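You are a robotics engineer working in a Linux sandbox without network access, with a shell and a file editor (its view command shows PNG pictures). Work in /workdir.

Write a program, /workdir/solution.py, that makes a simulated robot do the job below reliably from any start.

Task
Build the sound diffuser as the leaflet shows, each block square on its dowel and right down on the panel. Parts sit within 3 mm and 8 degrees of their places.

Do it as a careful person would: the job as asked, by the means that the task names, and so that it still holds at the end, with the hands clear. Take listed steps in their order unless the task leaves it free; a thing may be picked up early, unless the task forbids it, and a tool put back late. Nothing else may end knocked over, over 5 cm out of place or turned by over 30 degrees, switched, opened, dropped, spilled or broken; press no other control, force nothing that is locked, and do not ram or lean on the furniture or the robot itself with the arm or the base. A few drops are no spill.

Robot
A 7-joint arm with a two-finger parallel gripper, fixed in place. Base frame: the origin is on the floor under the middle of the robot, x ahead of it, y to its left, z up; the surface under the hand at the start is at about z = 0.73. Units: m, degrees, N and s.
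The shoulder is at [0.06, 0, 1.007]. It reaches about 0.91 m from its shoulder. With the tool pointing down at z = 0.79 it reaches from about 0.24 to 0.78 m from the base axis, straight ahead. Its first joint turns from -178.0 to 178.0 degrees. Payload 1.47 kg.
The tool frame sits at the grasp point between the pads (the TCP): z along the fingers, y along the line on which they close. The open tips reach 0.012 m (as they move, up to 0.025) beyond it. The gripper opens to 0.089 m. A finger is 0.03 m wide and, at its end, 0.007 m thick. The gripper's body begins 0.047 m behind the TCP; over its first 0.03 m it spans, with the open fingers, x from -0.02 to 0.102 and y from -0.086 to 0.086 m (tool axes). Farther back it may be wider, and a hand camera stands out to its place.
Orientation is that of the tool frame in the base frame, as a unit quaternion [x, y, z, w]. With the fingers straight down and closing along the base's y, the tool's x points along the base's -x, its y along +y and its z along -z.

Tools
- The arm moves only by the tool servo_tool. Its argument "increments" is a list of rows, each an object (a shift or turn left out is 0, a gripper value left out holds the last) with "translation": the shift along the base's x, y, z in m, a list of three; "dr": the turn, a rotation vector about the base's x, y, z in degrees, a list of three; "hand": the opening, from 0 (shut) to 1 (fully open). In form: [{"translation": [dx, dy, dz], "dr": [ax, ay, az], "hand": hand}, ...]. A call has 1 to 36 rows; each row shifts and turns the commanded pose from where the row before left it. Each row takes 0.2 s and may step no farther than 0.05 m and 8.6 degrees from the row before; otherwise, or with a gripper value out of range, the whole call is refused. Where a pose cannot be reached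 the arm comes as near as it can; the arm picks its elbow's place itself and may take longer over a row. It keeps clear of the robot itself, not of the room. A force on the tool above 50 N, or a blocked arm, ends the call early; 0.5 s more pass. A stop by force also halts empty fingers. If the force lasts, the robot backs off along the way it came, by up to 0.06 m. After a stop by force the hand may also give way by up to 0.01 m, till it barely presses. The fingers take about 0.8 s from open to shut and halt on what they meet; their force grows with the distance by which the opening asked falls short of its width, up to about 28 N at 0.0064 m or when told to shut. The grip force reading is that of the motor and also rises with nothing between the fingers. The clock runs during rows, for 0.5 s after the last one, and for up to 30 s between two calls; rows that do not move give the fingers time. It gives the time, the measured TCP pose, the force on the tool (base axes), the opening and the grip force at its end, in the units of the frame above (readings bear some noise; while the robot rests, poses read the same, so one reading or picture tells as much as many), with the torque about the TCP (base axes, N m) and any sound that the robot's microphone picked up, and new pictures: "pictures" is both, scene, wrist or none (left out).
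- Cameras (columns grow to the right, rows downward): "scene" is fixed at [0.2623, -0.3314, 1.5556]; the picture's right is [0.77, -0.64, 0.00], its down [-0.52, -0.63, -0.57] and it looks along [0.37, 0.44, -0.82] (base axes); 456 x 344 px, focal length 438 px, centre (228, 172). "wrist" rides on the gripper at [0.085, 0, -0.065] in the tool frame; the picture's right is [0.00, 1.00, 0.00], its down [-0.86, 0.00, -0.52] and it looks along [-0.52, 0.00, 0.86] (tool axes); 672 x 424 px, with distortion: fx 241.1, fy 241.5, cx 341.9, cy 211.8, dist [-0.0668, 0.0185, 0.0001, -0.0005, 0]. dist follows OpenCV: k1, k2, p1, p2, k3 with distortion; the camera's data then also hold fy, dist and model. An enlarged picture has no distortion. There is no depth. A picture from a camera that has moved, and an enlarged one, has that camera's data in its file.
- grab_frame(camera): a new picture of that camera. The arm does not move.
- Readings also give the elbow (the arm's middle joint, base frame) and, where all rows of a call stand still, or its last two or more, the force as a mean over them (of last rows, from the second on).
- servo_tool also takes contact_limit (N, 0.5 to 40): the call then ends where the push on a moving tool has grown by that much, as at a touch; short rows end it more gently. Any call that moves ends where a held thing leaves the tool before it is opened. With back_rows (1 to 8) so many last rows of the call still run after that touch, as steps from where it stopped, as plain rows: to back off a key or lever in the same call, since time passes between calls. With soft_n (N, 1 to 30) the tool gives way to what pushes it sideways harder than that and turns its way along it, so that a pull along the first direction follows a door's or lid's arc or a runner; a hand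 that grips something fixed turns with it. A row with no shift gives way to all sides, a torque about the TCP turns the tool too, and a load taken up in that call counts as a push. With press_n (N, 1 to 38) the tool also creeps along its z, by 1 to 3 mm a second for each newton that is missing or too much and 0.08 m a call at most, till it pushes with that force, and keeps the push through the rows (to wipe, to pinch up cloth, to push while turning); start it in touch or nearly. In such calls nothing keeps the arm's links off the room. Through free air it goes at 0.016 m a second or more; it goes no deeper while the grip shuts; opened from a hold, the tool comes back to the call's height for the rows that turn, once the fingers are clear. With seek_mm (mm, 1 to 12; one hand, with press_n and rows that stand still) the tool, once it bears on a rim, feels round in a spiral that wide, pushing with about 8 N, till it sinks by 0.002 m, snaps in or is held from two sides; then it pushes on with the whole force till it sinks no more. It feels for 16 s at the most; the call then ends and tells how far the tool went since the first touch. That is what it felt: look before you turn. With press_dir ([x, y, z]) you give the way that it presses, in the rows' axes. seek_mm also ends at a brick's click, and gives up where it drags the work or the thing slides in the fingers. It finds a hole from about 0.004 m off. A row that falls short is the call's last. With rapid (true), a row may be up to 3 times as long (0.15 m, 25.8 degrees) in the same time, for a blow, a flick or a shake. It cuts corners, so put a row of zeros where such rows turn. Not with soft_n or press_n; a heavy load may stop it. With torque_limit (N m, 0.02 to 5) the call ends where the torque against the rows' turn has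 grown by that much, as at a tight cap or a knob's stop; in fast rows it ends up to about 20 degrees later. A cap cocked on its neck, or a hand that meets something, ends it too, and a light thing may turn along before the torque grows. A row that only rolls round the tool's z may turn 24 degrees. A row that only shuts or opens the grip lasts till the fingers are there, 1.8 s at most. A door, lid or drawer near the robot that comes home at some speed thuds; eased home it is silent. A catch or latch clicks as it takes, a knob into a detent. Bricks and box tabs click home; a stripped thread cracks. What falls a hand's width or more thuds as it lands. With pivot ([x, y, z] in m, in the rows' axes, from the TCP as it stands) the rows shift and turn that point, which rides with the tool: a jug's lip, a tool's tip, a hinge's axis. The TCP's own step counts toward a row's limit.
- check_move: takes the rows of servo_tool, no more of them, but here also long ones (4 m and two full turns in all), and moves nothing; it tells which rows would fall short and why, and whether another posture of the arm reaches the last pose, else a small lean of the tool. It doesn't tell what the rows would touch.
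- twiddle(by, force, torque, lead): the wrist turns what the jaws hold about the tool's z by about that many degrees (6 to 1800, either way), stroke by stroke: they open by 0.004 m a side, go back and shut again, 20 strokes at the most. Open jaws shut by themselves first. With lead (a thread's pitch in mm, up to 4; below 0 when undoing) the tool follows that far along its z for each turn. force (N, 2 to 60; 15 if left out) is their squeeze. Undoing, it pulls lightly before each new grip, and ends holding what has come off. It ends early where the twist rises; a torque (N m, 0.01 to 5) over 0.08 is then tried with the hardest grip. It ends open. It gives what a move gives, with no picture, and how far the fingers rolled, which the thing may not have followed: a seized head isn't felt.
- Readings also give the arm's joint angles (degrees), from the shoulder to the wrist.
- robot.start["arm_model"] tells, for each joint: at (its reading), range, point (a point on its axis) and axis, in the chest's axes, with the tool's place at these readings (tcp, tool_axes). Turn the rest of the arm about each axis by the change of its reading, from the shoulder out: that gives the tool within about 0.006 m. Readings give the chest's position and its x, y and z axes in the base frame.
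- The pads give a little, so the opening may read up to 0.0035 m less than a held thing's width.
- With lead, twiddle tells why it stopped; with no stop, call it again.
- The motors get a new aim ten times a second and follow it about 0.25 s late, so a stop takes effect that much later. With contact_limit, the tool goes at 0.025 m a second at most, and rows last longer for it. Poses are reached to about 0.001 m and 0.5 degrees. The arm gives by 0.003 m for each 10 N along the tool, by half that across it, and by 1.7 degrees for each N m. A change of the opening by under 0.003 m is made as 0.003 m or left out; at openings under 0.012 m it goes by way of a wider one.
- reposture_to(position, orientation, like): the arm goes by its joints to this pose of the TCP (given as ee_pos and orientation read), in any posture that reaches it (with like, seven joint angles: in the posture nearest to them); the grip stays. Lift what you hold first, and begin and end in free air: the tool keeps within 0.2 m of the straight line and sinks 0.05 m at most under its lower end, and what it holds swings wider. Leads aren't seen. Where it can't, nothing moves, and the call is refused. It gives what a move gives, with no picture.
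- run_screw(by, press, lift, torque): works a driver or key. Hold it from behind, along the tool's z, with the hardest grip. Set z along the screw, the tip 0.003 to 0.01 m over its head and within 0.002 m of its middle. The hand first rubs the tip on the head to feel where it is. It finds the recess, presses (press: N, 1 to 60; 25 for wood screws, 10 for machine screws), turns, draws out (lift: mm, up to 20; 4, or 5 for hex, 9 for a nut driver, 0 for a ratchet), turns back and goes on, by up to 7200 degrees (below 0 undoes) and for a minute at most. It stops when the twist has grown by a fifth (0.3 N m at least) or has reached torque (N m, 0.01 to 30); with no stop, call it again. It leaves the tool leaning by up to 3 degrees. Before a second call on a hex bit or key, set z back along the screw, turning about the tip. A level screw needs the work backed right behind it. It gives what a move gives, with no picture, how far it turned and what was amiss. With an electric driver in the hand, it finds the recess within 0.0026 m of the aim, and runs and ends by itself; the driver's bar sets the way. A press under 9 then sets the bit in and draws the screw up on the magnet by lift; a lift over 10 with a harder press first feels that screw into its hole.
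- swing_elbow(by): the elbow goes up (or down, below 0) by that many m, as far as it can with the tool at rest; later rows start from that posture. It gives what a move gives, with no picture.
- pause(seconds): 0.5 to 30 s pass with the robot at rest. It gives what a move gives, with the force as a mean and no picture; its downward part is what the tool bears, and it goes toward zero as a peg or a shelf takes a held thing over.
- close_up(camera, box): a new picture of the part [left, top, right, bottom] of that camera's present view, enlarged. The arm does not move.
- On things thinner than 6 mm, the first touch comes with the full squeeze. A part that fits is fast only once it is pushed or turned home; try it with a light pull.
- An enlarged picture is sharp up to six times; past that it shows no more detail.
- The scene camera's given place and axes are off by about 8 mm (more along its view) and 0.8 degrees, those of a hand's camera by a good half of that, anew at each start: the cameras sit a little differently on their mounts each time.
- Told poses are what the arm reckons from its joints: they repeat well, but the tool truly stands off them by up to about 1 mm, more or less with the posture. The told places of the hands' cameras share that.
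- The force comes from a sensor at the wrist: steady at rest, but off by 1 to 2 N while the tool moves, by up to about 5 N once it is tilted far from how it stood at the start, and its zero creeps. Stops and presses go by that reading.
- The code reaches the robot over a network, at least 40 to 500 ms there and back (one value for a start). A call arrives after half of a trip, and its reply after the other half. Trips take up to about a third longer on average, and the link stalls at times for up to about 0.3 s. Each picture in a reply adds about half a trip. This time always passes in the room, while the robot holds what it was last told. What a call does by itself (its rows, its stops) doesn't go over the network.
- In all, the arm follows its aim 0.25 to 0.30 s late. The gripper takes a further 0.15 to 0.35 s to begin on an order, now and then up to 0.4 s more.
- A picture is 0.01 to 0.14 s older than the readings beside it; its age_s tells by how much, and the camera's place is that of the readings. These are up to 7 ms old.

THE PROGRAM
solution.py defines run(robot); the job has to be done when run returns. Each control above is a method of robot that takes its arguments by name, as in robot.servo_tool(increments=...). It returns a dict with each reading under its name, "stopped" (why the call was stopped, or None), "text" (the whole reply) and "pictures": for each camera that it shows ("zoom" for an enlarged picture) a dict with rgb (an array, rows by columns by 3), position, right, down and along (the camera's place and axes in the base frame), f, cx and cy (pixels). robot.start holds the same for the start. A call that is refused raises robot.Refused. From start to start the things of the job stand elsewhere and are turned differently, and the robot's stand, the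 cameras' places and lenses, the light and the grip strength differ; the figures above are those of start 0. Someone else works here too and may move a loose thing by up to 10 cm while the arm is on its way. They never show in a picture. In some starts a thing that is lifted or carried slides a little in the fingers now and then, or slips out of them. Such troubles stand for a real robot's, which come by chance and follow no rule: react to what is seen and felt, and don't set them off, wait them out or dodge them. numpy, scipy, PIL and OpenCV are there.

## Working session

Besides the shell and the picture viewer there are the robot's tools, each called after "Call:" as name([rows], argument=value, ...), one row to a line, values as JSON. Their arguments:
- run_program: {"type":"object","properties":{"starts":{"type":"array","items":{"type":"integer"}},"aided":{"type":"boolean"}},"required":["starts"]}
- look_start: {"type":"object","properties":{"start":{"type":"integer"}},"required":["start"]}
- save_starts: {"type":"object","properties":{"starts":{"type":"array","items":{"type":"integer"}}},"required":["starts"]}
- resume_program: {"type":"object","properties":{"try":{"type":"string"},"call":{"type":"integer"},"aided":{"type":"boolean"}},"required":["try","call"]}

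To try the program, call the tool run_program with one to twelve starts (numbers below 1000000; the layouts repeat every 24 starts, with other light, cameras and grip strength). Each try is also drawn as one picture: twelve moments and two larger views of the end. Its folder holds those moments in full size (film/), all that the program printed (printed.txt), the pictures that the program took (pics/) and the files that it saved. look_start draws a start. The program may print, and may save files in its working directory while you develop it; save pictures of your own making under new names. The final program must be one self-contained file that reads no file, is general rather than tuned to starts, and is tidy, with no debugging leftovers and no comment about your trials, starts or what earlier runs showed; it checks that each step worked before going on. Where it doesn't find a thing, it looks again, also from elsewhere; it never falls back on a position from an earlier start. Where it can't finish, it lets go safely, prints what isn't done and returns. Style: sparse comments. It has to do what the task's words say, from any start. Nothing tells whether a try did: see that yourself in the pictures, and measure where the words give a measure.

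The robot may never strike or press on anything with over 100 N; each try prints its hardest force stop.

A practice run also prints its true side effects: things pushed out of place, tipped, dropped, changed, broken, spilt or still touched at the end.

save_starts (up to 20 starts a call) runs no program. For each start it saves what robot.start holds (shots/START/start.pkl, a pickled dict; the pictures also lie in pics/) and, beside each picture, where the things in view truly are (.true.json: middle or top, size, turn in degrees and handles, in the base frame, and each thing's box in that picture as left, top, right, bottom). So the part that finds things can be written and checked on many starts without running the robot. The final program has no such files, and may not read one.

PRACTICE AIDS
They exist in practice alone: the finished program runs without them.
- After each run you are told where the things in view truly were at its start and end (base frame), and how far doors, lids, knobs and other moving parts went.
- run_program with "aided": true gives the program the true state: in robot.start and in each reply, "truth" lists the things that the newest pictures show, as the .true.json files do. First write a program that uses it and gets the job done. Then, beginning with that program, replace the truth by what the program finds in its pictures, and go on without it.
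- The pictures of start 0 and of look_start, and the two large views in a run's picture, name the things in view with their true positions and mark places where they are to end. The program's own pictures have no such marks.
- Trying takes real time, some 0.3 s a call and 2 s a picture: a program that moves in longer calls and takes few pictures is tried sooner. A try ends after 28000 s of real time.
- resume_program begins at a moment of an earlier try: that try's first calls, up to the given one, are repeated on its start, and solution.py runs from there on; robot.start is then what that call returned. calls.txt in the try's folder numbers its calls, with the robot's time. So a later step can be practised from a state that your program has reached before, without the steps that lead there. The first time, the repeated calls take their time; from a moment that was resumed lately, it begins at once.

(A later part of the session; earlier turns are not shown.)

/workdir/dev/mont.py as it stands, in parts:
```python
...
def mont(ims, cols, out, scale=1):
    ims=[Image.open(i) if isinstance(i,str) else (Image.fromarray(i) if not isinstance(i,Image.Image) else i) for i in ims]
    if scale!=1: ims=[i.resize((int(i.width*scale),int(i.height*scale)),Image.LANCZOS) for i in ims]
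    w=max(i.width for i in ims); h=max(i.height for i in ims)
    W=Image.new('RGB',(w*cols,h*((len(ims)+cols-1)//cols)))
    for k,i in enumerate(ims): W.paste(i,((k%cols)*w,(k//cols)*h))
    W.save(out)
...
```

```bash
cd /workdir; python3 -c "
import pickle,sys,glob; sys.path.insert(0,'dev'); from mont import mont
ims=[]
for d in sorted(glob.glob('runs/008*')):
    L=pickle.load(open(d+'/log.pkl','rb')); ims+=[L[0]['pic']['rgb'],L[1]['pic']['rgb']]
print({k:v for k,v in L[0]['pic'].items() if k!='rgb'},L[0]['pic']['rgb'].shape)
mont(ims,4,'pics/a.png',0.72)
import json,numpy as np
for i in range(24):
    T=json.load(open(f'shots/{i}/pics/000_scene.true.json'))['things']; P=T[0]; a=np.radians(P['yaw']+90)
    for b in T[1:]:
        d=np.array(b['centre'][:2])-P['centre'][:2]; d=d@np.array([[np.cos(a),-np.sin(a)],[np.sin(a),np.cos(a)]])
        e=np.hypot((d[0]+.04)%.08-.04,(abs(d[1])-.165+.0375)%.075-.0375)
        if e>.006: print(i,b,d)
"
```

```text
{'position': array([0.6187, 0.0792, 1.1412]), 'right': array([ 0.0021, -1.    , -0.0016]), 'down': array([-0.9809, -0.0023,  0.1944]), 'along': array([-0.1944,  0.001 , -0.9809]), 'f': 227.2, 'cx': 340.7, 'cy': 210.9, 'age_s': 0.025} (422, 672, 3)
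7 {'name': 'orange wood block', 'centre': [0.555, -0.029, 0.761], 'size': [0.038, 0.038, 0.045], 'yaw': 175.0, 'tilt': 0, 'foot_top_z': [0.739, 0.784], 'box': [226, 147, 243, 170]} [-0.06416408 -0.14685016]
10 {'name': 'orange wood block', 'centre': [0.582, 0.229, 0.761], 'size': [0.038, 0.038, 0.045], 'yaw': 107.0, 'tilt': 0, 'foot_top_z': [0.739, 0.784], 'box': [212, 223, 229, 245]} [-0.07582514  0.15818517]
12 {'name': 'cream wood block', 'centre': [0.494, 0.518, 0.751], 'size': [0.038, 0.038, 0.025], 'yaw': -89.0, 'tilt': 0, 'foot_top_z': [0.739, 0.764], 'box': [159, 121, 175, 137]} [-0.11974524  0.30213586]
13 {'name': 'orange wood block', 'centre': [0.53, 0.122, 0.761], 'size': [0.038, 0.038, 0.045], 'yaw': -151.0, 'tilt': 0, 'foot_top_z': [0.739, 0.784], 'box': [197, 129, 218, 154]} [-0.08   0.144]
15 {'name': 'cream wood block', 'centre': [0.539, 0.442, 0.751], 'size': [0.038, 0.038, 0.025], 'yaw': 65.0, 'tilt': 0, 'foot_top_z': [0.739, 0.764], 'box': [129, 259, 150, 282]} [-0.12460486  0.3102219 ]
17 {'name': 'cream wood block', 'centre': [0.534, 0.366, 0.751], 'size': [0.038, 0.038, 0.025], 'yaw': -82.0, 'tilt': 0, 'foot_top_z': [0.739, 0.764], 'box': [167, 107, 184, 124]} [-0.12681398  0.29825864]
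19 {'name': 'cream wood block', 'centre': [0.53, -0.132, 0.751], 'size': [0.038, 0.038, 0.025], 'yaw': 95.0, 'tilt': 0, 'foot_top_z': [0.739, 0.764], 'box': [266, 114, 282, 130]} [-0.09  -0.309]
21 {'name': 'orange wood block', 'centre': [0.593, 0.275, 0.761], 'size': [0.038, 0.038, 0.045], 'yaw': -141.0, 'tilt': 0, 'foot_top_z': [0.739, 0.784], 'box': [198, 140, 219, 158]} [-0.077  0.152]
21 {'name': 'cream wood block', 'centre': [0.58, 0.433, 0.751], 'size': [0.038, 0.038, 0.025], 'yaw': 68.0, 'tilt': 0, 'foot_top_z': [0.739, 0.764]} [-0.09  0.31]
22 {'name': 'brown wood block', 'centre': [0.765, 0.19, 0.781], 'size': [0.038, 0.038, 0.085], 'yaw': 93.0, 'tilt': 0, 'foot_top_z': [0.739, 0.824], 'box': [262, 108, 283, 145]} [0.1066058  0.16164221]
23 {'name': 'cream wood block', 'centre': [0.541, -0.181, 0.751], 'size': [0.038, 0.038, 0.025], 'yaw': -92.0, 'tilt': 0, 'foot_top_z': [0.739, 0.764], 'box': [294, 294, 324, 326]} [-0.09038622 -0.2960259 ]
```

View /workdir/pics/a.png

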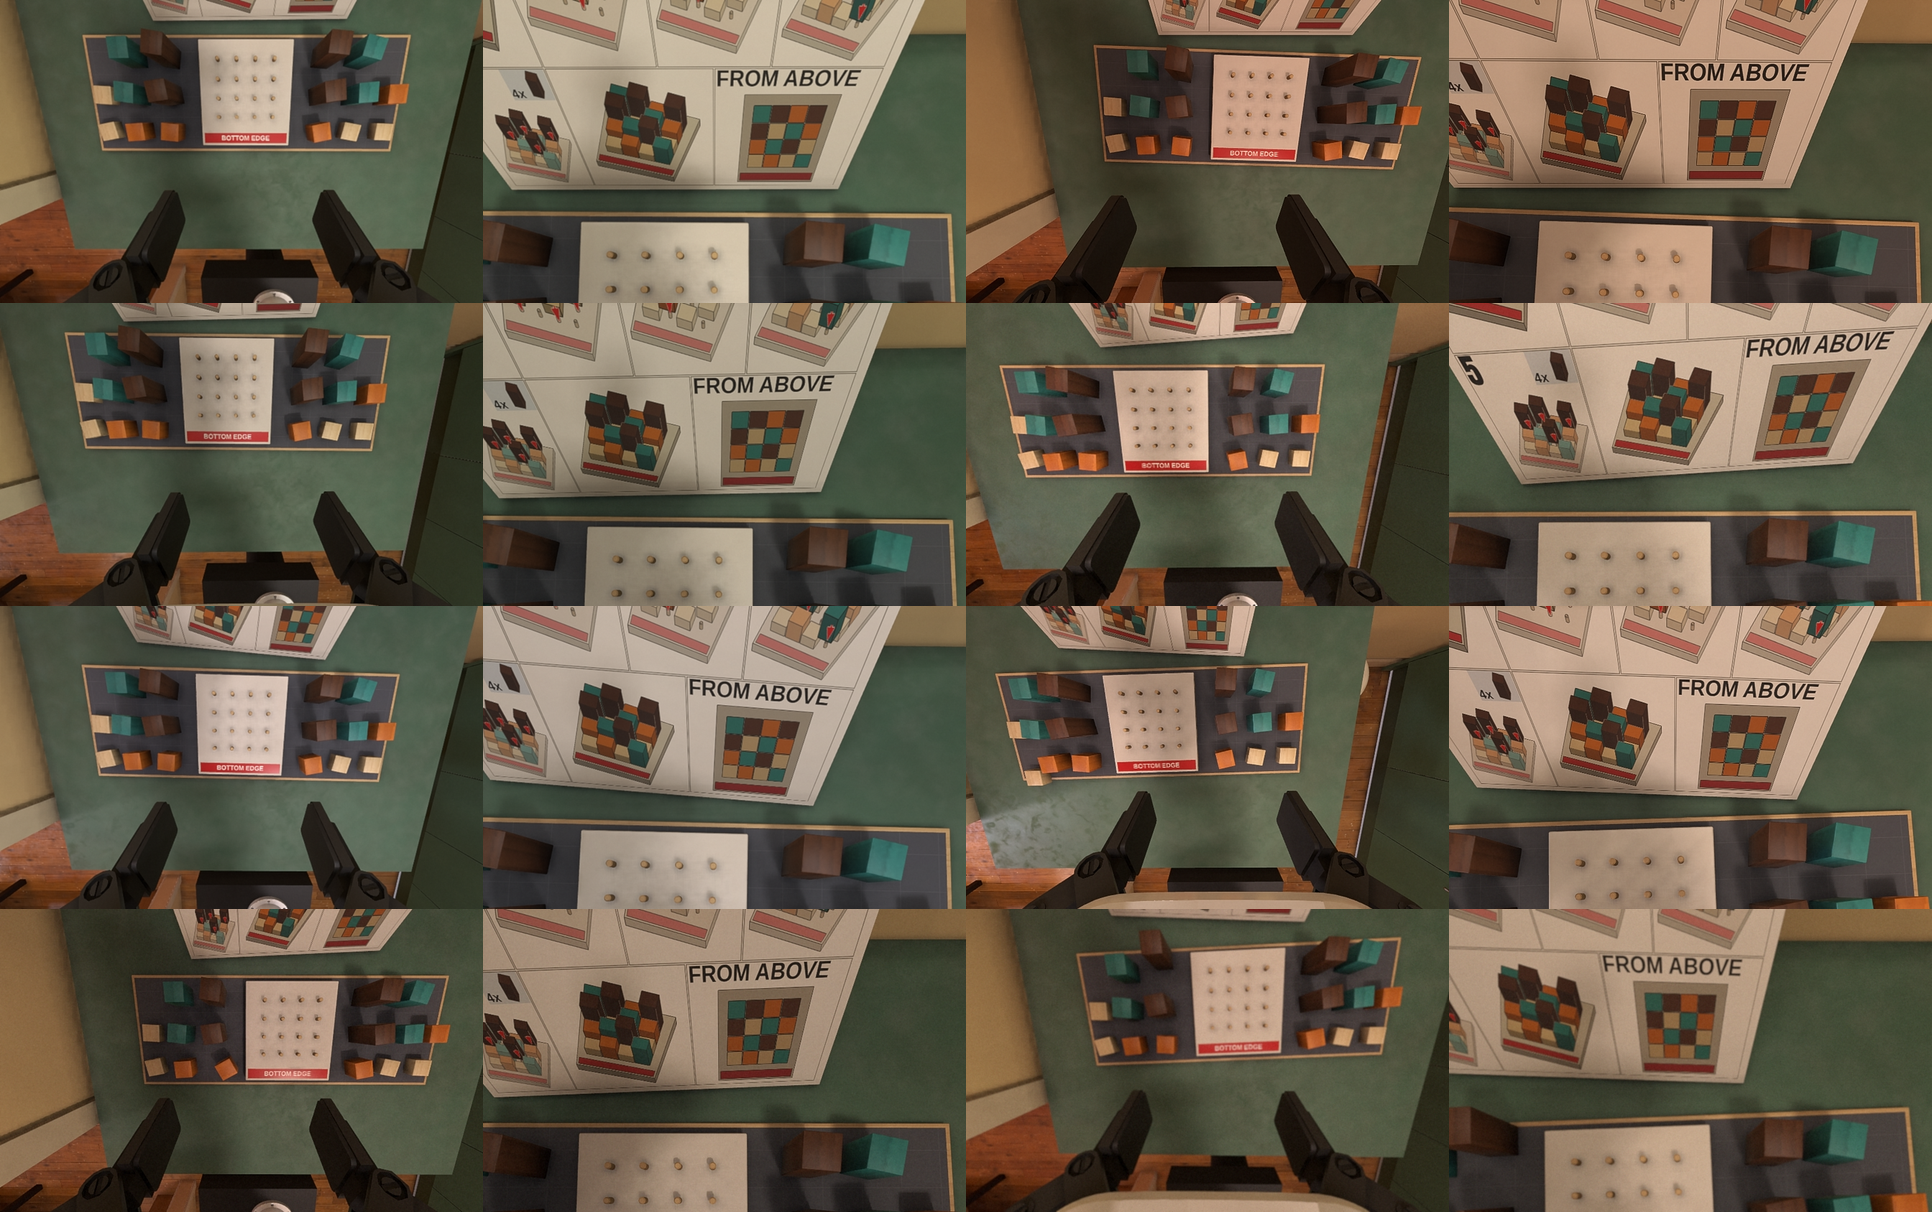

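```bash
cd /workdir; mkdir -p src; cat > src/a_geom.py <<'EOF'
"""Builds the sound diffuser: reads the leaflet's plan, then sets the blocks on their dowels, shortest first."""
import itertools

import cv2
import numpy as np
from scipy.optimize import least_squares, linear_sum_assignment
from scipy.spatial.transform import Rotation

SIDE = 0.038
HEIGHT = {'cream': 0.025, 'orange': 0.045, 'teal': 0.065, 'brown': 0.085}  # in the leaflet's order
BOARD = np.array([0.224, 0.200, 0.022])
STRIP = (-0.108, -0.084, 0.096)  # the red label: near edge, far edge, half width
PITCH, GRID_SHIFT, DOWEL = 0.040, 0.012, 0.015
TABLE_Z = 0.73
BLOCK_ROUND, BOARD_ROUND = 0.0007, 0.0007
UP = np.array([0.0, 0.0, 1.0])
DEG = np.pi / 180


# ---------------------------------------------------------------- geometry

def pose(R=np.eye(3), t=(0, 0, 0)):
    T = np.eye(4)
    T[:3, :3], T[:3, 3] = R, t
    return T


def turn(axis, degrees):
    return Rotation.from_euler(axis, degrees, degrees=True).as_matrix()


def level(x, y, z, yaw):
    return pose(turn('z', yaw), (x, y, z))


def shifted(T, by):
    return pose(T[:3, :3], T[:3, 3] + by)


def twist(x):
    return pose(Rotation.from_rotvec(x[3:]).as_matrix(), x[:3])


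def untwist(T):
    return np.r_[T[:3, 3], Rotation.from_matrix(T[:3, :3]).as_rotvec()]


def inv(T):
    return pose(T[:3, :3].T, -T[:3, :3].T @ T[:3, 3])


def apply(T, points):
    return np.asarray(points, float) @ T[:3, :3].T + T[:3, 3]


def unit(v):
    return v / np.maximum(np.linalg.norm(v, axis=-1, keepdims=True), 1e-12)


def yaw_of(T):
    return np.arctan2(T[1, 0], T[0, 0]) / DEG


def wrap(degrees, period=360):
    return (degrees + period / 2) % period - period / 2


def spread(mm, degrees):
    """Standard deviations of a pose."""
    return np.r_[np.ones(3) * mm / 1000, np.ones(3) * degrees * DEG]


SIGNS = np.array(list(itertools.product((-1, 1), repeat=3)))


class Box:
    """A cuboid with its pose at its middle."""

    def __init__(self, T, size, name=None):
        self.T, self.size, self.name = T, np.array(size, float), name

    @property
    def at(self):
        return self.T[:3, 3]

    def corners(self, grow=0.0):
        return apply(self.T, SIGNS * (self.size / 2 + grow))

    def moved(self, T):
        return Box(T, self.size, self.name)

    def distance(self, points):
        q = np.abs(apply(inv(self.T), points)) - self.size / 2
        return np.linalg.norm(np.maximum(q, 0), axis=-1) + np.minimum(q.max(-1), 0)

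    def hides(self, eye, points, grow=0.0):
        """Whether the box lies between the eye and each point."""
        back = inv(self.T)
        o = apply(back, eye)
        d = apply(back, points) - o
        d = np.where(np.abs(d) < 1e-9, 1e-9, d)
        half = self.size / 2 + grow
        a, b = (-half - o) / d, (half - o) / d
        enter, leave = np.minimum(a, b).max(-1), np.maximum(a, b).min(-1)
        return (enter < leave) & (enter < 1) & (leave > 0)


def block(name, T):
    return Box(T, (SIDE, SIDE, HEIGHT[name]), name)


def board(panel):
    """A panel's pose is that of the middle of its face, with x away from the red label."""
    return Box(panel @ pose(t=(0, 0, -BOARD[2] / 2)), BOARD, 'panel')


def dowel_foot(cell):
    """Rows count from the far edge, columns from the left, as on the leaflet."""
    return np.array([GRID_SHIFT + (1.5 - cell[0]) * PITCH, (1.5 - cell[1]) * PITCH, 0.0])


def seated(panel, cell, name):
    return block(name, panel @ pose(t=dowel_foot(cell) + UP * HEIGHT[name] / 2))

EOF
cat > src/b_view.py <<'EOF'

# ---------------------------------------------------------------- pictures and edge fitting

def told_pose(picture):
    axes = np.array([picture['right'], picture['down'], picture['along']]).T
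    return pose(Rotation.from_matrix(axes).as_matrix(), picture['position'])


class View:
    """An undistorted picture, with the camera's corrected pose."""

    def __init__(self, picture, correction=np.eye(4)):
        self.rgb = picture['rgb'].astype(np.float32)
        self.shape = self.rgb.shape[:2]
        self.f = picture['f']
        self.centre = np.array([picture['cx'], picture['cy']]) - 0.5
        self.told = told_pose(picture)
        self.T = self.told @ correction

    @property
    def eye(self):
        return self.T[:3, 3]

    def project(self, points):
        q = (np.asarray(points) - self.eye) @ self.T[:3, :3]
        return q[..., :2] / np.maximum(q[..., 2:], 1e-3) * self.f + self.centre

    def on_plane(self, uv, z):
        q = (np.asarray(uv, float) - self.centre) / self.f
        rays = np.concatenate([q, np.ones_like(q[..., :1])], -1) @ self.T[:3, :3].T
        return self.eye + rays * (z - self.eye[2]) / np.minimum(rays[..., 2:], -1e-3)

    def contains(self, uv, margin=0):
        return ((uv >= margin) & (uv <= np.array(self.shape[::-1]) - 1 - margin)).all(-1)


def sample(image, uv):
    """Interpolated values at a two-dimensional array of pixel places; 0 outside."""
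    return cv2.remap(image, np.ascontiguousarray(uv, np.float32), None, cv2.INTER_LINEAR)


def box_edges(box, eye, radius, spacing, creases=False):
    """Points on the outline of a rounded box, in its frame, with the way along the edge and the way outward."""
    o = apply(inv(box.T), eye)
    half = box.size / 2 - radius
    found = []
    for k, si, sj in itertools.product(range(3), (-1, 1), (-1, 1)):
        i, j = (k + 1) % 3, (k + 2) % 3
        faces = int(si * o[i] > box.size[i] / 2) + int(sj * o[j] > box.size[j] / 2)
        if faces == 0 or faces == 2 and not creases:
            continue
        n = max(3, int(box.size[k] / spacing))
        p, along, out = np.zeros((3, n, 3))
        p[:, i], p[:, j], p[:, k] = si * half[i], sj * half[j], np.linspace(-1, 1, n) * (half[k] - 0.003)
        along[:, k], out[:, i], out[:, j] = 1, si, sj
        if faces == 1:
            across = unit(np.cross(along, p - o))
            out = across * np.sign((across * out).sum(1, keepdims=True))
        found.append((p + radius * unit(out), along, unit(out), np.full(n, faces == 2)))
    return [np.concatenate(part) for part in zip(*found)]


def panel_edges(panel, eye, label=True):
    """As box_edges, for the board and its label; outward leads from white to dark."""
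    p, along, out, crease = box_edges(board(panel), eye, BOARD_ROUND, 0.005)
    parts = [(p - UP * BOARD[2] / 2, along, out)]
    near, far, half = STRIP
    for a, b, way in (((near, -half), (near, half), (1, 0)), ((far, -half), (far, half), (-1, 0)),
                      ((near, -half), (far, -half), (0, 1)), ((near, half), (far, half), (0, -1))) * label:
        a, b = np.r_[a, 0], np.r_[b, 0]
        n = int(np.linalg.norm(b - a) / 0.005)
        p = a + (b - a) * ((np.arange(n) + 1) / (n + 1))[:, None]
        parts.append((p, np.tile(unit(b - a), (n, 1)), np.tile(np.r_[way, 0], (n, 1))))
    return [np.concatenate(part) for part in zip(*parts)]


STEP = 0.5  # px between the samples of a profile


def profiles(view, image, T, p, along, out, reach):
    """The image across each edge point, running outward; also the points' pixels and normals."""
    uv = view.project(apply(T, p))
    tangent = unit(view.project(apply(T, p + along * 1e-4)) - uv)
    normal = np.c_[tangent[:, 1], -tangent[:, 0]]
    normal *= np.sign(((view.project(apply(T, p + out * 1e-4)) - uv) * normal).sum(1, keepdims=True))
    s = np.arange(-round((reach + 3) / STEP), round((reach + 3) / STEP) + 1) * STEP
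    line = uv[:, None] + normal[:, None] * s[:, None]
    values = np.mean([sample(image, line + tangent[:, None] * k) for k in (-3, -1.5, 0, 1.5, 3)], 0)
    return values, s, uv, normal, view.contains(line[:, 0], 3) & view.contains(line[:, -1], 3)


def slope(values, sigma=1.0):
    """Change per pixel along each profile."""
    x = np.arange(-6, 7) * STEP
    kernel = x * np.exp(-x ** 2 / (2 * sigma ** 2))
    return cv2.filter2D(values, -1, (kernel / (kernel @ x))[None], borderType=cv2.BORDER_REPLICATE)


def peaks(response, s, reach):
    """Place and height of each row's best peak within reach."""
    inner = response[:, 1:-1]
    top = (inner >= response[:, :-2]) & (inner > response[:, 2:]) & (np.abs(s[1:-1]) <= reach)
    worth = np.where(top, inner * (1 - 0.4 * (s[1:-1] / reach) ** 2), 0)
    k = worth.argmax(1) + 1
    a, b, c = (response[np.arange(len(k)), k + d] for d in (-1, 0, 1))
    return s[k] + STEP * (a - c) / np.minimum(2 * (a - 2 * b + c), -1e-9), np.where(worth.max(1) > 0, b, 0)


def solve_pose(view, T, p, pixel, normal, noise, prior, sigma):
    """Robust fit of a pose to edge points. Returns it, its information matrix and the misses in pixels."""
    for _ in range(8):
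        to_camera = inv(view.T) @ T
        q = apply(to_camera, p)
        miss = ((q[:, :2] / q[:, 2:] * view.f + view.centre - pixel) * normal).sum(1)
        g = np.c_[normal, -(normal * q[:, :2]).sum(1) / q[:, 2]] * view.f / q[:, 2:] @ to_camera[:3, :3]
        J = np.c_[g, np.cross(p, g)]
        scale = max(0.4, 2 * np.median(np.abs(miss))) if len(p) else 1
        w = 1 / noise ** 2 / (1 + (miss / scale) ** 2)
        info = J.T @ (J * w[:, None])
        off = untwist(inv(prior) @ T)
        T = T @ twist(-np.linalg.solve(info + np.diag(sigma ** -2.0), J.T @ (w * miss) + off / sigma ** 2))
    return T, info, miss


def visible(view, points, boxes, grow=0.002):
    seen = np.ones(len(points), bool)
    for box in boxes:
        seen &= ~box.hides(view.eye, points, grow)
    return seen


GAMMA = 1.0


def fit_panel(view, prior, sigma, in_front=(), slack=0.004):
    """Returns the panel's pose, its information matrix, and the share of the edges in sight that agree."""
    image = (view.rgb[..., 1:].mean(2) / 255) ** GAMMA
    T, info, share = prior, np.zeros((6, 6)), 0.0
    first = slack * view.f / np.linalg.norm(prior[:3, 3] - view.eye)
    for reach in np.geomspace(max(first, 2.5), 2.5, 4):
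        p, along, out = panel_edges(T, view.eye, label=reach < 6)
        values, s, uv, normal, ok = profiles(view, image, T, p, along, out, reach)
        ok &= visible(view, apply(T, p), in_front)
        offset, height = peaks(-slope(values), s, reach)
        good = ok & (height > 0.06 * values.max(1)) & (values.max(1) > 0.45 * np.percentile(values.max(1), 80))
        if good.sum() < 15:
            return prior, np.zeros((6, 6)), 0.0
        pixel = uv + normal * offset[:, None]
        T, info, miss = solve_pose(view, T, p[good], pixel[good], normal[good], 0.6, prior, sigma)
        share = (np.abs(miss) < 0.8).sum() / max(ok.sum(), 40)
    fit_panel.last = (pixel[good], miss, p[good], out[good], normal[good])
    return T, info, share


def calibrate(views, panel):
    """The camera's true place on its mount and the panel's pose, from pictures taken in several poses."""
    seen = []
    for view in views:
        T, info, share = fit_panel(view, panel, spread(20, 3), slack=0.014)
        if share > 0.5:
            noise = np.linalg.inv(info + np.diag(spread(20, 3) ** -2.0)) + np.diag(spread(0.4, 0.1) ** 2)
            seen.append((view.told, inv(view.T) @ T, np.linalg.inv(np.linalg.cholesky(noise))))

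    def misses(x):
        back = inv(panel @ twist(x[6:]))
        return np.concatenate([w @ untwist(back @ told @ twist(x[:6]) @ T) for told, T, w in seen]
                              + [x[:6] / spread(np.array([5, 5, 10]), 0.6), x[6:] / spread(30, np.array([0.2, 0.2, 10]))])

    fit = least_squares(misses, np.zeros(12), x_scale=1e-3, loss='soft_l1', f_scale=2)
    calibrate.last = [untwist(inv(panel @ twist(fit.x[6:])) @ told @ twist(fit.x[:6]) @ T) for told, T, w in seen]
    return twist(fit.x[:6]), panel @ twist(fit.x[6:]), len(seen)

EOF
cat > dev/h.py <<'EOF'
import sys, glob, pickle, time
sys.path.insert(0,'/workdir/dev'); from mont import mont
for f in sorted(glob.glob('/workdir/src/*.py')): exec(compile(open(f).read(),f,'exec'))
np.set_printoptions(suppress=True, linewidth=200, precision=2)
def mmdeg(x): return np.r_[x[:3]*1e3, x[3:]/DEG]
def tpanel(truth):
    P=[t for t in truth if 'panel' in t['name']][0]
    return level(*P['centre'][:2],0.7605,P['yaw']+90)
def tblocks(truth):
    return [block(t['name'].split()[0],level(*t['centre'][:2],0.7385+t['size'][2]/2,t['yaw']+90)) for t in truth if 'block' in t['name']]
EOF
cat > dev/t1.py <<'EOF'
exec(open('dev/h.py').read())
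for GAMMA in (1.0,2.2):
  st=[]
  for d in sorted(glob.glob('runs/008*')):
    L=pickle.load(open(d+'/log.pkl','rb')); P=tpanel(L[0]['rr']['truth'])
    V=[View(l['pic']) for l in L if l['tag']=='cal']
    X,P2,n=calibrate(V,P); r=np.array([mmdeg(q) for q in calibrate.last])
    print(d[-7:],n,'X',mmdeg(untwist(X)),'P',mmdeg(untwist(inv(P)@P2)),'sd',r.std(0))
    if GAMMA==1: pickle.dump((X,P2),open(d+'/X.pkl','wb'))
    for l in L:
        if l['tag']!='cal': continue
        v=View(l['pic'],X); fit_panel(v,P2,spread(20,3)); px,miss,p,out,nr=fit_panel.last
        lab=abs(p[:,2])<1e-9
        st.append([np.median(miss[m]) if m.sum()>3 else np.nan for m in (~lab&(p[:,2]>-.01)&(p[:,0]>.11),~lab&(p[:,2]>-.01)&(p[:,0]<-.11),~lab&(p[:,2]>-.01)&(abs(p[:,1])>.098),~lab&(p[:,2]<-.01),lab&(out[:,0]>.5),lab&(out[:,0]<-.5),lab&(abs(out[:,1])>.5))])
  print('far near side bottom labnear labfar labside',np.nanmean(st,0),np.nanstd(st,0))
EOF
python3 dev/t1.py
```

```text
Traceback (most recent call last):
  File "/workdir/dev/t1.py", line 7, in <module>
    X,P2,n=calibrate(V,P); r=np.array([mmdeg(q) for q in calibrate.last])
           ~~~~~~~~~^^^^^
  File "/workdir/src/b_view.py", line 159, in calibrate
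    T, info, share = fit_panel(view, panel, spread(20, 3), slack=0.014)
                     ~~~~~~~~~^^^^^^^^^^^^^^^^^^^^^^^^^^^^^^^^^^^^^^^^^
  File "/workdir/src/b_view.py", line 141, in fit_panel
    p, along, out = panel_edges(T, view.eye, label=reach < 6)
                    ~~~~~~~~~~~^^^^^^^^^^^^^^^^^^^^^^^^^^^^^^
  File "/workdir/src/b_view.py", line 68, in panel_edges
    for a, b, way in (((near, -half), (near, half), (1, 0)), ((far, -half), (far, half), (-1, 0)),
                     ~~~~~~~~~~~~~~~~~~~~~~~~~~~~~~~~~~~~~~~~~~~~~~~~~~~~~~~~~~~~~~~~~~~~~~~~~~~~~
TypeError: can't multiply sequence by non-int of type 'numpy.bool'
```

```bash
cd /workdir; python3 - <<'EOF'
s=open('src/b_view.py').read()
s=s.replace("""    for a, b, way in (((near, -half), (near, half), (1, 0)), ((far, -half), (far, half), (-1, 0)),
                      ((near, -half), (far, -half), (0, 1)), ((near, half), (far, half), (0, -1))) * label:
""","""    sides = (((near, -half), (near, half), (1, 0)), ((far, -half), (far, half), (-1, 0)),
             ((near, -half), (far, -half), (0, 1)), ((near, half), (far, half), (0, -1)))
    for a, b, way in sides if label else ():
""")
open('src/b_view.py','w').write(s)
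EOF
python3 dev/t1.py
```

```text
start24 8 X [-2.34 -2.31  1.32 -0.23 -0.17  0.14] P [ 0.68  0.57 -0.29  0.   -0.   -0.41] sd [0.09 1.18 0.34 0.3  0.16 0.02]
start25 8 X [ 2.15 -2.13 11.08  0.15  0.38  0.27] P [-0.6   0.25  0.08  0.05  0.01  0.1 ] sd [0.18 1.07 0.35 0.41 0.16 0.09]
start26 8 X [-5.07 -2.32 -2.02 -0.12  0.14  0.28] P [ 1.    0.48 -0.2  -0.11  0.07  0.11] sd [0.52 1.17 1.3  1.12 0.32 0.28]
start28 8 X [ 2.01 -0.6   7.47 -0.2   0.37  0.2 ] P [ 1.05 -0.71  0.81  0.01  0.09  0.14] sd [3.6  1.05 0.97 0.09 0.16 0.01]
_start3 7 X [ 3.41 -5.72 -3.46 -0.21 -0.1   0.45] P [ 0.39 -1.36  3.1   0.15 -0.02 -0.78] sd [2.32 1.5  1.08 0.21 0.2  0.09]
start36 8 X [-4.25  0.2  -5.69  0.16  0.    0.1 ] P [ 0.06  0.93  0.14 -0.    0.06  0.45] sd [0.13 1.13 0.44 0.29 0.2  0.04]
start37 8 X [ 0.12 -0.49  2.48  0.28 -0.07 -0.15] P [-0.1  -0.58 -0.38 -0.07  0.06 -0.09] sd [0.11 1.13 0.35 0.27 0.17 0.04]
start46 8 X [-1.28  1.8  -3.32 -0.22 -0.33 -0.3 ] P [ 0.07  0.26 -0.44  0.02  0.05 -0.28] sd [0.16 0.95 0.4  0.23 0.2  0.03]
far near side bottom labnear labfar labside [-0.04 -0.46 -0.11  0.36 -0.4   0.14 -0.63] [0.38 0.31 0.15 0.44 0.28 0.16 0.52]
start24 8 X [-2.44 -2.41  1.78 -0.23 -0.15  0.12] P [ 0.59  0.56 -1.05 -0.    0.03 -0.37] sd [0.11 1.33 0.36 0.35 0.1  0.06]
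start25 8 X [ 1.95 -2.24 10.97  0.13  0.41  0.3 ] P [-0.55  0.22  0.05  0.07  0.09  0.06] sd [0.2  1.14 0.35 0.43 0.16 0.11]
start26 7 X [-4.41 -2.49 -1.61 -0.12 -0.05  0.47] P [ 0.82  0.41 -1.21  0.03  0.08 -0.17] sd [0.22 1.36 0.46 0.41 0.16 0.07]
start28 7 X [ 1.97  0.02  7.69 -0.12  0.33  0.37] P [ 1.16 -0.68  0.25  0.03  0.01 -0.03] sd [0.2  1.24 0.35 0.4  0.13 0.1 ]
_start3 6 X [ 4.1  -5.95 -3.69 -0.22 -0.1  -0.1 ] P [ 0.26 -1.21  3.31  0.2   0.07 -0.25] sd [0.29 1.19 0.49 0.2  0.17 0.07]
start36 6 X [-4.21  0.32 -5.52  0.19 -0.01  0.11] P [-0.08  0.98  0.09  0.02  0.02  0.43] sd [0.17 0.15 0.23 0.08 0.19 0.03]
start37 8 X [-0.33 -0.72  2.55  0.25  0.03 -0.21] P [ 0.04 -0.65 -0.69 -0.08  0.21 -0.05] sd [0.22 1.19 0.26 0.2  0.33 0.04]
start46 8 X [-1.27  2.01 -3.74 -0.21 -0.32 -0.33] P [ 0.07  0.26 -0.58  0.01  0.09 -0.26] sd [0.18 1.2  0.36 0.33 0.17 0.04]
far near side bottom labnear labfar labside [-0.09 -0.41 -0.06  0.32 -0.15  0.3  -0.26] [0.4  0.24 0.16 0.41 0.21 0.2  0.51]
```

```bash
cd /workdir; cat > dev/t2.py <<'EOF'
exec(open('dev/h.py').read())
ims=[]
for d in ['runs/008_start24','runs/008_start3']:
    L=pickle.load(open(d+'/log.pkl','rb')); P=tpanel(L[0]['rr']['truth'])
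    X,P2,n=calibrate([View(l['pic']) for l in L if l['tag']=='cal'],P); print(np.array([mmdeg(q) for q in calibrate.last]))
    for l in [l for l in L if l['tag']=='cal'][:6 if ims else 3]:
        v=View(l['pic']); T,info,share=fit_panel(v,P,spread(20,3),slack=.014); px,miss,p,out,nr=fit_panel.last
        im=l['pic']['rgb'].copy()
        for u,m in zip(px,miss): cv2.circle(im,(int(u[0]),int(u[1])),2,(0,255,0) if abs(m)<.4 else (255,255,0) if abs(m)<.8 else (255,0,255),-1)
        cv2.putText(im,f'{share:.2f}',(10,30),0,1,(255,255,255)); ims.append(im)
mont(ims,3,'pics/a.png',0.9)
EOF
python3 dev/t2.py
```

```text
[[-0.05 -0.08 -0.12 -0.06  0.05  0.  ]
 [ 0.09 -2.64 -0.66  0.73  0.03 -0.04]
 [-0.11  0.06  0.17 -0.03 -0.14  0.  ]
 [ 0.13  2.03 -0.36 -0.41 -0.07  0.01]
 [-0.12  0.05  0.47 -0.03  0.02 -0.  ]
 [ 0.07 -0.    0.29  0.12 -0.15  0.02]
 [-0.08  0.08  0.22 -0.06  0.07 -0.  ]
 [ 0.08 -0.07 -0.01  0.02  0.41 -0.01]]
[[-0.78  0.25 -0.29  0.18 -0.2   0.04]
 [ 6.34 -3.15 -2.41 -0.32  0.15 -0.15]
 [ 1.22  2.03 -0.27 -0.38  0.04  0.07]
 [-0.46 -0.1   0.95  0.04 -0.08  0.02]
 [-0.15  0.61  1.09 -0.04 -0.09  0.06]
 [-0.34  0.02  0.34 -0.07  0.2  -0.07]
 [-0.05 -1.32 -0.22  0.19  0.45 -0.12]]
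```

View /workdir/pics/a.png

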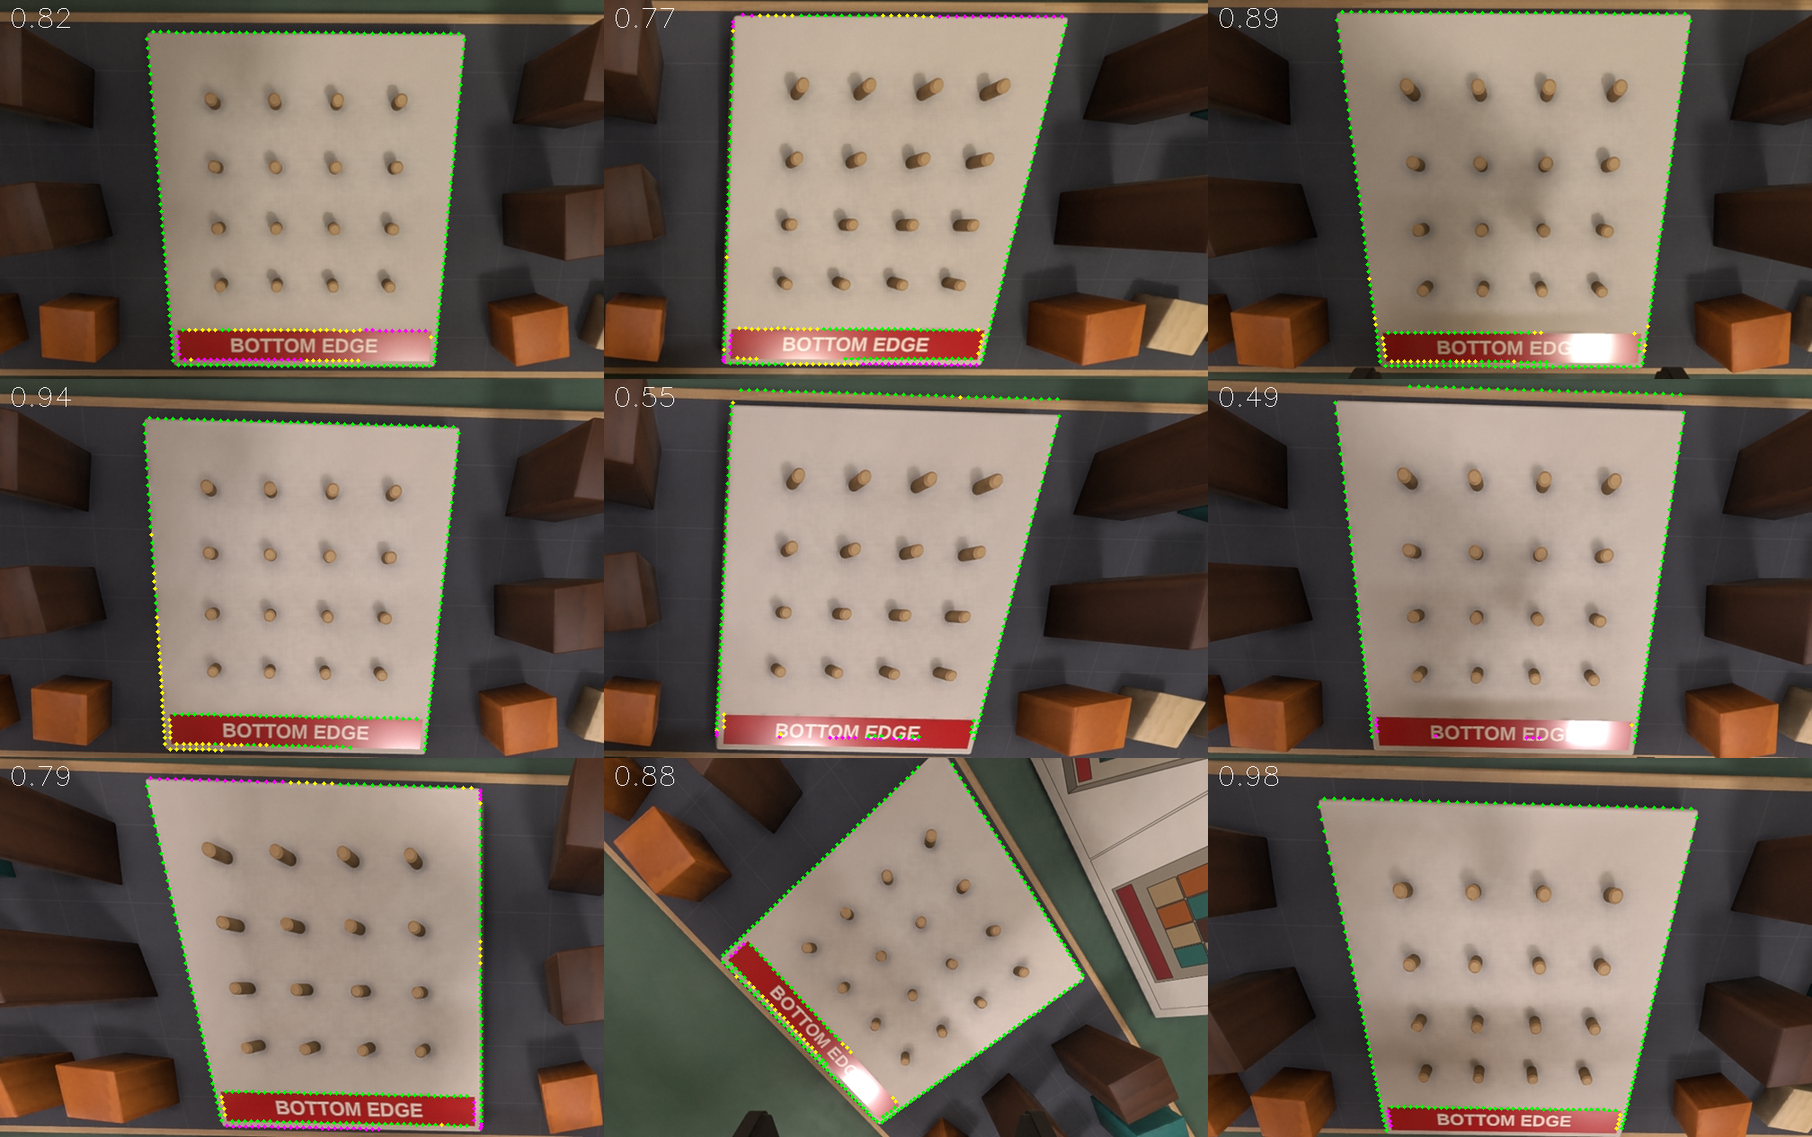

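```bash
cd /workdir; python3 - <<'EOF'
s=open('src/b_view.py').read()
a=s.index('def panel_edges'); b=s.index('STEP = 0.5')
s=s[:a]+'''def panel_edges(panel, view, label):
    """Points on the rim of the panel's face and of its label; outward leads from white to dark."""
    p, along, out, _ = box_edges(board(panel), view.eye, BOARD_ROUND, 0.005, creases=True)
    p = p - UP * BOARD[2] / 2
    rim = (p[:, 2] > -0.003) & (along[:, 2] == 0)
    # A narrow strip of a side face cannot be told from the rim.
    top, foot = view.project(apply(panel, p)), view.project(apply(panel, p - UP * BOARD[2]))
    way = unit(view.project(apply(panel, p + along * 1e-3)) - top)
    side = np.abs((foot - top)[:, 0] * way[:, 1] - (foot - top)[:, 1] * way[:, 0])
    facing = ((apply(inv(panel), view.eye) - p) * np.sign(p) * (along == 0))[:, :2].sum(1) > 0
    rim &= ~(facing & (side > 0.6) & (side < 5))
    parts = [(p[rim], along[rim], out[rim], np.where(facing, 1.2, 0.6)[rim])]
    near, far, half = STRIP
    sides = (((near, -half), (near, half), (1, 0)), ((far, -half), (far, half), (-1, 0)))
    for a, b, way in sides if label else ():
        p = np.linspace(np.r_[a, 0], np.r_[b, 0], 40)[1:-1]
        parts.append((p, np.tile((0, 1, 0), (len(p), 1)), np.tile(np.r_[way, 0], (len(p), 1)), np.full(len(p), 0.9)))
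    return [np.concatenate(part) for part in zip(*parts)]


'''+s[b:]
s=s.replace("p, along, out = panel_edges(T, view.eye, label=reach < 6)","p, along, out, noise = panel_edges(T, view, label=reach < 6)")
s=s.replace("normal[good], 0.6, prior, sigma)","normal[good], noise[good], prior, sigma)")
s=s.replace("""        T, info, share = fit_panel(view, panel, spread(20, 3), slack=0.014)
""","""        guess, match = find_panel(view, panel[2, 3], near=panel)
        T, info, share = fit_panel(view, guess, spread(20, 3), slack=0.006)
""")
s=s.replace("def calibrate(",'''def white_of(view):
    """The colour of the white things in the picture: the panel and the leaflet."""
    small = cv2.resize(view.rgb, None, fx=0.25, fy=0.25, interpolation=cv2.INTER_AREA).reshape(-1, 3)
    return np.median(small[small[:, 2] >= np.percentile(small[:, 2], 95)], axis=0)


def find_panel(view, z, near=None):
    """Matches the panel's white margin and red label to the picture. Returns the pose and a match from 0 to 1."""
    cell, pad = 0.003, 58
    x, y, radius = (0.62, 0.1, 0.55) if near is None else (*near[:2, 3], 0.03)
    span = np.arange(-int(radius / cell) - pad, int(radius / cell) + pad + 1) * cell
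    xs, ys = np.meshgrid(x + span, y + span, indexing='ij')
    image = cv2.GaussianBlur(view.rgb / white_of(view).astype(np.float32), (0, 0), 1)
    r, g, b = np.moveaxis(sample(image, view.project(np.dstack([xs, ys, np.full_like(xs, z)]))), 2, 0)
    maps = np.dstack([np.clip((b - 0.35) / 0.3, 0, 1), np.clip((r - 2 * g + b) / (r + 0.05) * 3 - 0.3, 0, 1)])
    grid = np.stack(np.meshgrid(*[np.arange(-pad, pad + 1) * cell] * 2, indexing='ij'), -1)
    best = (0.0, None)
    for yaw in np.arange(-180, 180, 3) if near is None else yaw_of(near) + np.arange(-3, 4, 1.5):
        u, v = np.moveaxis(grid @ turn('z', yaw)[:2, :2], 2, 0)
        outside = np.maximum(np.abs(u) - BOARD[0] / 2, np.abs(v) - BOARD[1] / 2)
        margin = (outside < 0) & (outside > -0.015) & (u > STRIP[1])
        around = (outside > 0) & (outside < 0.015)
        label = (u > STRIP[0]) & (u < STRIP[1]) & (np.abs(v) < STRIP[2])
        template = np.dstack([0.7 * (margin / margin.sum() - around / around.sum()), 0.3 * label / label.sum()])
        _, match, _, (j, i) = cv2.minMaxLoc(cv2.matchTemplate(maps, template.astype(np.float32), cv2.TM_CCORR))
        if best[1] is None or match > best[0]:
            best = match, level(xs[i + pad, 0], ys[0, j + pad], z, yaw)
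    return best[1], best[0]


def calibrate(''')
open('src/b_view.py','w').write(s)
EOF
sed -i 's/for GAMMA in (1.0,2.2)/for GAMMA in (2.2,1.6,1.0)/' dev/t1.py; python3 dev/t1.py; cat > dev/t3.py <<'EOF'
exec(open('dev/h.py').read())
for d in sorted(glob.glob('runs/008*')):
    L=pickle.load(open(d+'/log.pkl','rb')); P=tpanel(L[0]['rr']['truth'])
    t=time.time(); T,m=find_panel(View(L[0]['pic']),0.752)
    X,P2=pickle.load(open(d+'/X.pkl','rb'))
    w=[np.median(sample(v.rgb,v.project(apply(P2,[[[x,y,0] for x in (-.07,.09,.0) for y in (-.09,.09,0,.04,-.04)]])))[0],0)[1] for v in [View(l['pic'],X) for l in L if l['tag'] in('survey','cal','side')]]
    print(mmdeg(untwist(inv(P)@T)),round(m,2),round(time.time()-t,1),white_of(View(L[0]['pic'])),np.round(w))
EOF
python3 dev/t3.py
```

```text
start24 8 X [-2.49 -2.64  1.99 -0.26 -0.14  0.13] P [ 0.54  0.56 -1.06  0.02  0.03 -0.37] sd [0.09 0.42 0.18 0.05 0.08 0.03]
start25 7 X [ 0.02 -2.97  6.72 -0.06  0.56  0.15] P [-0.66  1.73  4.08  0.03  0.23  0.22] sd [2.8  3.12 4.32 1.61 1.29 0.7 ]
start26 7 X [-4.35 -2.81 -1.41 -0.16 -0.06  0.49] P [ 0.75  0.41 -1.16  0.07  0.08 -0.16] sd [0.19 0.41 0.28 0.11 0.14 0.05]
start28 7 X [ 2.   -0.62  8.31 -0.21  0.33  0.3 ] P [ 1.1  -0.72  0.05  0.05  0.06  0.04] sd [1.   1.97 2.21 0.08 0.07 0.03]
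_start3 8 X [ 2.97 -6.19 -3.12 -0.23  0.12 -0.18] P [ 0.06 -1.35  2.85  0.14  0.03 -0.14] sd [0.25 0.93 0.48 0.1  0.1  0.08]
start36 8 X [-3.91 -0.19 -4.82  0.13 -0.07  0.16] P [-0.11  0.94 -0.5   0.1   0.07  0.39] sd [0.8  1.34 1.89 0.08 0.07 0.04]
start37 7 X [-0.08 -0.73  2.54  0.23 -0.05 -0.14] P [-0.22 -0.6  -0.42 -0.03  0.09 -0.1 ] sd [0.13 0.45 0.18 0.05 0.07 0.04]
start46 8 X [-1.32  1.55 -2.93 -0.25 -0.32 -0.32] P [-0.05  0.25 -1.17  0.03  0.11 -0.25] sd [0.17 0.37 0.14 0.04 0.07 0.02]
far near side bottom labnear labfar labside [ 0.04 -0.11 -0.04   nan -0.45  0.57   nan] [0.05 0.11 0.05  nan 0.27 0.31  nan]
start24 8 X [-2.42 -2.66  1.97 -0.26 -0.15  0.14] P [ 0.57  0.55 -0.89  0.03  0.04 -0.39] sd [0.07 0.38 0.16 0.05 0.08 0.03]
start25 8 X [ 0.08 -3.32  5.71 -0.14  0.55  0.11] P [-0.74  1.81  5.05  0.02  0.32  0.26] sd [3.34 2.82 3.91 1.44 1.17 0.63]
start26 8 X [-4.4  -2.76 -1.54 -0.16 -0.05  0.49] P [ 0.77  0.41 -0.84  0.06  0.05 -0.15] sd [0.09 0.36 0.19 0.05 0.09 0.02]
start28 7 X [ 1.72 -0.86  8.34 -0.26  0.36  0.31] P [ 1.19 -0.59  0.11  0.03  0.12  0.04] sd [0.94 1.87 2.08 0.09 0.07 0.04]
_start3 8 X [ 3.04 -6.2  -3.08 -0.22  0.11 -0.19] P [ 0.11 -1.36  2.92  0.13  0.04 -0.14] sd [0.25 0.93 0.49 0.11 0.1  0.08]
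start36 7 X [-3.41 -0.25 -4.71  0.11 -0.24  0.56] P [ 0.09  0.96 -0.43  0.17  0.08 -0.03] sd [0.87 2.29 2.88 0.08 0.11 0.03]
start37 8 X [-0.   -0.89  3.15  0.24 -0.05 -0.15] P [-0.23 -0.61 -0.95 -0.03  0.07 -0.08] sd [0.13 0.42 0.16 0.04 0.11 0.03]
start46 8 X [-1.26  1.59 -2.8  -0.23 -0.33 -0.32] P [-0.02  0.26 -1.03  0.01  0.11 -0.26] sd [0.15 0.32 0.14 0.04 0.08 0.01]
far near side bottom labnear labfar labside [ 0.06 -0.1  -0.05   nan -0.59  0.51   nan] [0.1  0.12 0.06  nan 0.28 0.29  nan]
start24 8 X [-2.37 -2.64  2.07 -0.25 -0.16  0.14] P [ 0.59  0.56 -0.81  0.02  0.04 -0.39] sd [0.06 0.35 0.14 0.05 0.09 0.02]
start25 8 X [ 1.74 -2.49  8.04 -0.04  0.49  0.19] P [-0.96  0.18  3.17  0.09  0.23  0.19] sd [3.48 0.65 0.98 0.35 0.17 0.13]
start26 8 X [-4.3  -2.71 -1.51 -0.15 -0.07  0.49] P [ 0.8   0.41 -0.74  0.05  0.05 -0.16] sd [0.09 0.33 0.16 0.04 0.11 0.02]
start28 8 X [ 2.05 -0.7   8.46 -0.22  0.33  0.31] P [ 1.18 -0.7   0.11  0.01  0.07  0.04] sd [0.8  1.51 1.76 0.12 0.07 0.05]
_start3 8 X [ 3.1  -6.18 -3.   -0.21  0.1  -0.19] P [ 0.14 -1.37  2.98  0.13  0.04 -0.14] sd [0.25 0.92 0.5  0.13 0.1  0.09]
start36 7 X [-3.36 -0.29 -4.68  0.11 -0.25  0.56] P [ 0.12  0.93 -0.38  0.16  0.09 -0.03] sd [0.87 2.27 2.87 0.08 0.11 0.03]
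start37 8 X [ 0.1  -0.85  3.12  0.24 -0.07 -0.15] P [-0.21 -0.6  -0.8  -0.03  0.07 -0.09] sd [0.12 0.41 0.15 0.03 0.11 0.02]
start46 8 X [-1.27  1.62 -2.65 -0.21 -0.33 -0.32] P [ 0.    0.25 -0.87  0.01  0.11 -0.25] sd [0.15 0.27 0.16 0.04 0.1  0.01]
far near side bottom labnear labfar labside [ 0.05 -0.09 -0.06   nan -0.76  0.43   nan] [0.05 0.13 0.08  nan 0.34 0.3   nan]
[ 2.  -2.  -8.5  0.   0.   0. ] 0.68 1.4 [203.56 184.5  164.56] [185. 164. 178. 192. 161. 139. 130. 131. 166. 176. 172.]
[-4.07  1.86 -8.5   0.    0.    2.  ] 0.61 1.4 [203.88 161.03 135.81] [162. 153. 162. 165. 137. 107. 104. 136. 143. 160. 161.]
[-0.96 -2.02 -8.5   0.    0.    1.  ] 0.71 1.4 [183.19 165.88 145.81] [165. 178. 159. 168. 142. 114. 122. 122. 138. 162. 139.]
[-1.   8.  -8.5  0.   0.   0. ] 0.62 1.4 [207.69 175.25 151.53] [169. 156. 156. 162. 136. 145. 139. 135. 129. 173. 160.]
[-9.09  4.84 -8.5   0.    0.    1.  ] 0.72 1.4 [208.19 188.06 176.69] [195. 173. 177. 181. 164. 153. 156. 156. 161. 185. 186.]
[-2.02 -0.96 -8.5   0.    0.   -1.  ] 0.74 1.4 [189.69 158.81 137.62] [152. 134. 157. 149. 115. 139. 130. 123. 127. 170. 141.]
[-5.  -1.  -8.5  0.   0.   0. ] 0.63 1.5 [185.88 156.38 136.56] [159. 144. 151. 130. 140. 100.  96. 122. 136. 150. 148.]
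[ 3.79 -4.2  -8.5   0.    0.    0.  ] 0.68 1.5 [198.81 166.38 142.41] [167. 152. 147. 145. 140. 127. 114. 128. 139. 159. 162.]/workdir/dev/t1.py:15: RuntimeWarning: Mean of empty slice
  print('far near side bottom labnear labfar labside',np.nanmean(st,0),np.nanstd(st,0))
numpy/lib/_nanfunctions_impl.py:2015: RuntimeWarning: Degrees of freedom <= 0 for slice.
  var = nanvar(a, axis=axis, dtype=dtype, out=out, ddof=ddof,
```

```bash
cd /workdir; cat > dev/t2.py <<'EOF'
exec(open('dev/h.py').read())
ims=[]
for d in sorted(glob.glob('runs/008*')):
    L=pickle.load(open(d+'/log.pkl','rb')); P=tpanel(L[0]['rr']['truth'])
    for l in [l for l in L if l['tag']=='cal']:
        v=View(l['pic']); g,m=find_panel(v,P[2,3],near=P); T,info,share=fit_panel(v,g,spread(20,3),slack=.006); px,miss,p,out,nr=fit_panel.last
        if share>.72: continue
        im=l['pic']['rgb'].copy()
        cv2.polylines(im,[v.project(apply(g,np.array([[1,1,0],[1,-1,0],[-1,-1,0],[-1,1,0]])*BOARD/2)).astype(np.int32)],True,(0,150,255))
        for u,mm in zip(px,miss): cv2.circle(im,(int(u[0]),int(u[1])),2,(0,255,0) if abs(mm)<.4 else (255,255,0) if abs(mm)<.8 else (255,0,255),-1)
        cv2.putText(im,f'{share:.2f} {m:.2f} {d[-3:]}',(10,30),0,1,(255,255,255)); ims.append(im)
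print(len(ims))
l=L[2]['pic']['rgb']; 
mont(ims[:6],3,'pics/a.png',0.8)
EOF
sed -i 's/BLOCK_ROUND, BOARD_ROUND = 0.0007, 0.0007/BLOCK_ROUND, BOARD_ROUND = 0.0007, 0.0001/' src/a_geom.py; python3 dev/t2.py; sed -i 's/(2.2,1.6,1.0)/(2.2,1.0)/' dev/t1.py; python3 dev/t1.py 2>/dev/null | grep far
```

```text
5
far near side bottom labnear labfar labside [ 0.03 -0.09 -0.03   nan -0.22  0.4    nan] [0.04 0.08 0.05  nan 0.23 0.27  nan]
far near side bottom labnear labfar labside [ 0.05 -0.08 -0.06   nan -0.52  0.25   nan] [0.06 0.11 0.08  nan 0.31 0.27  nan]
```

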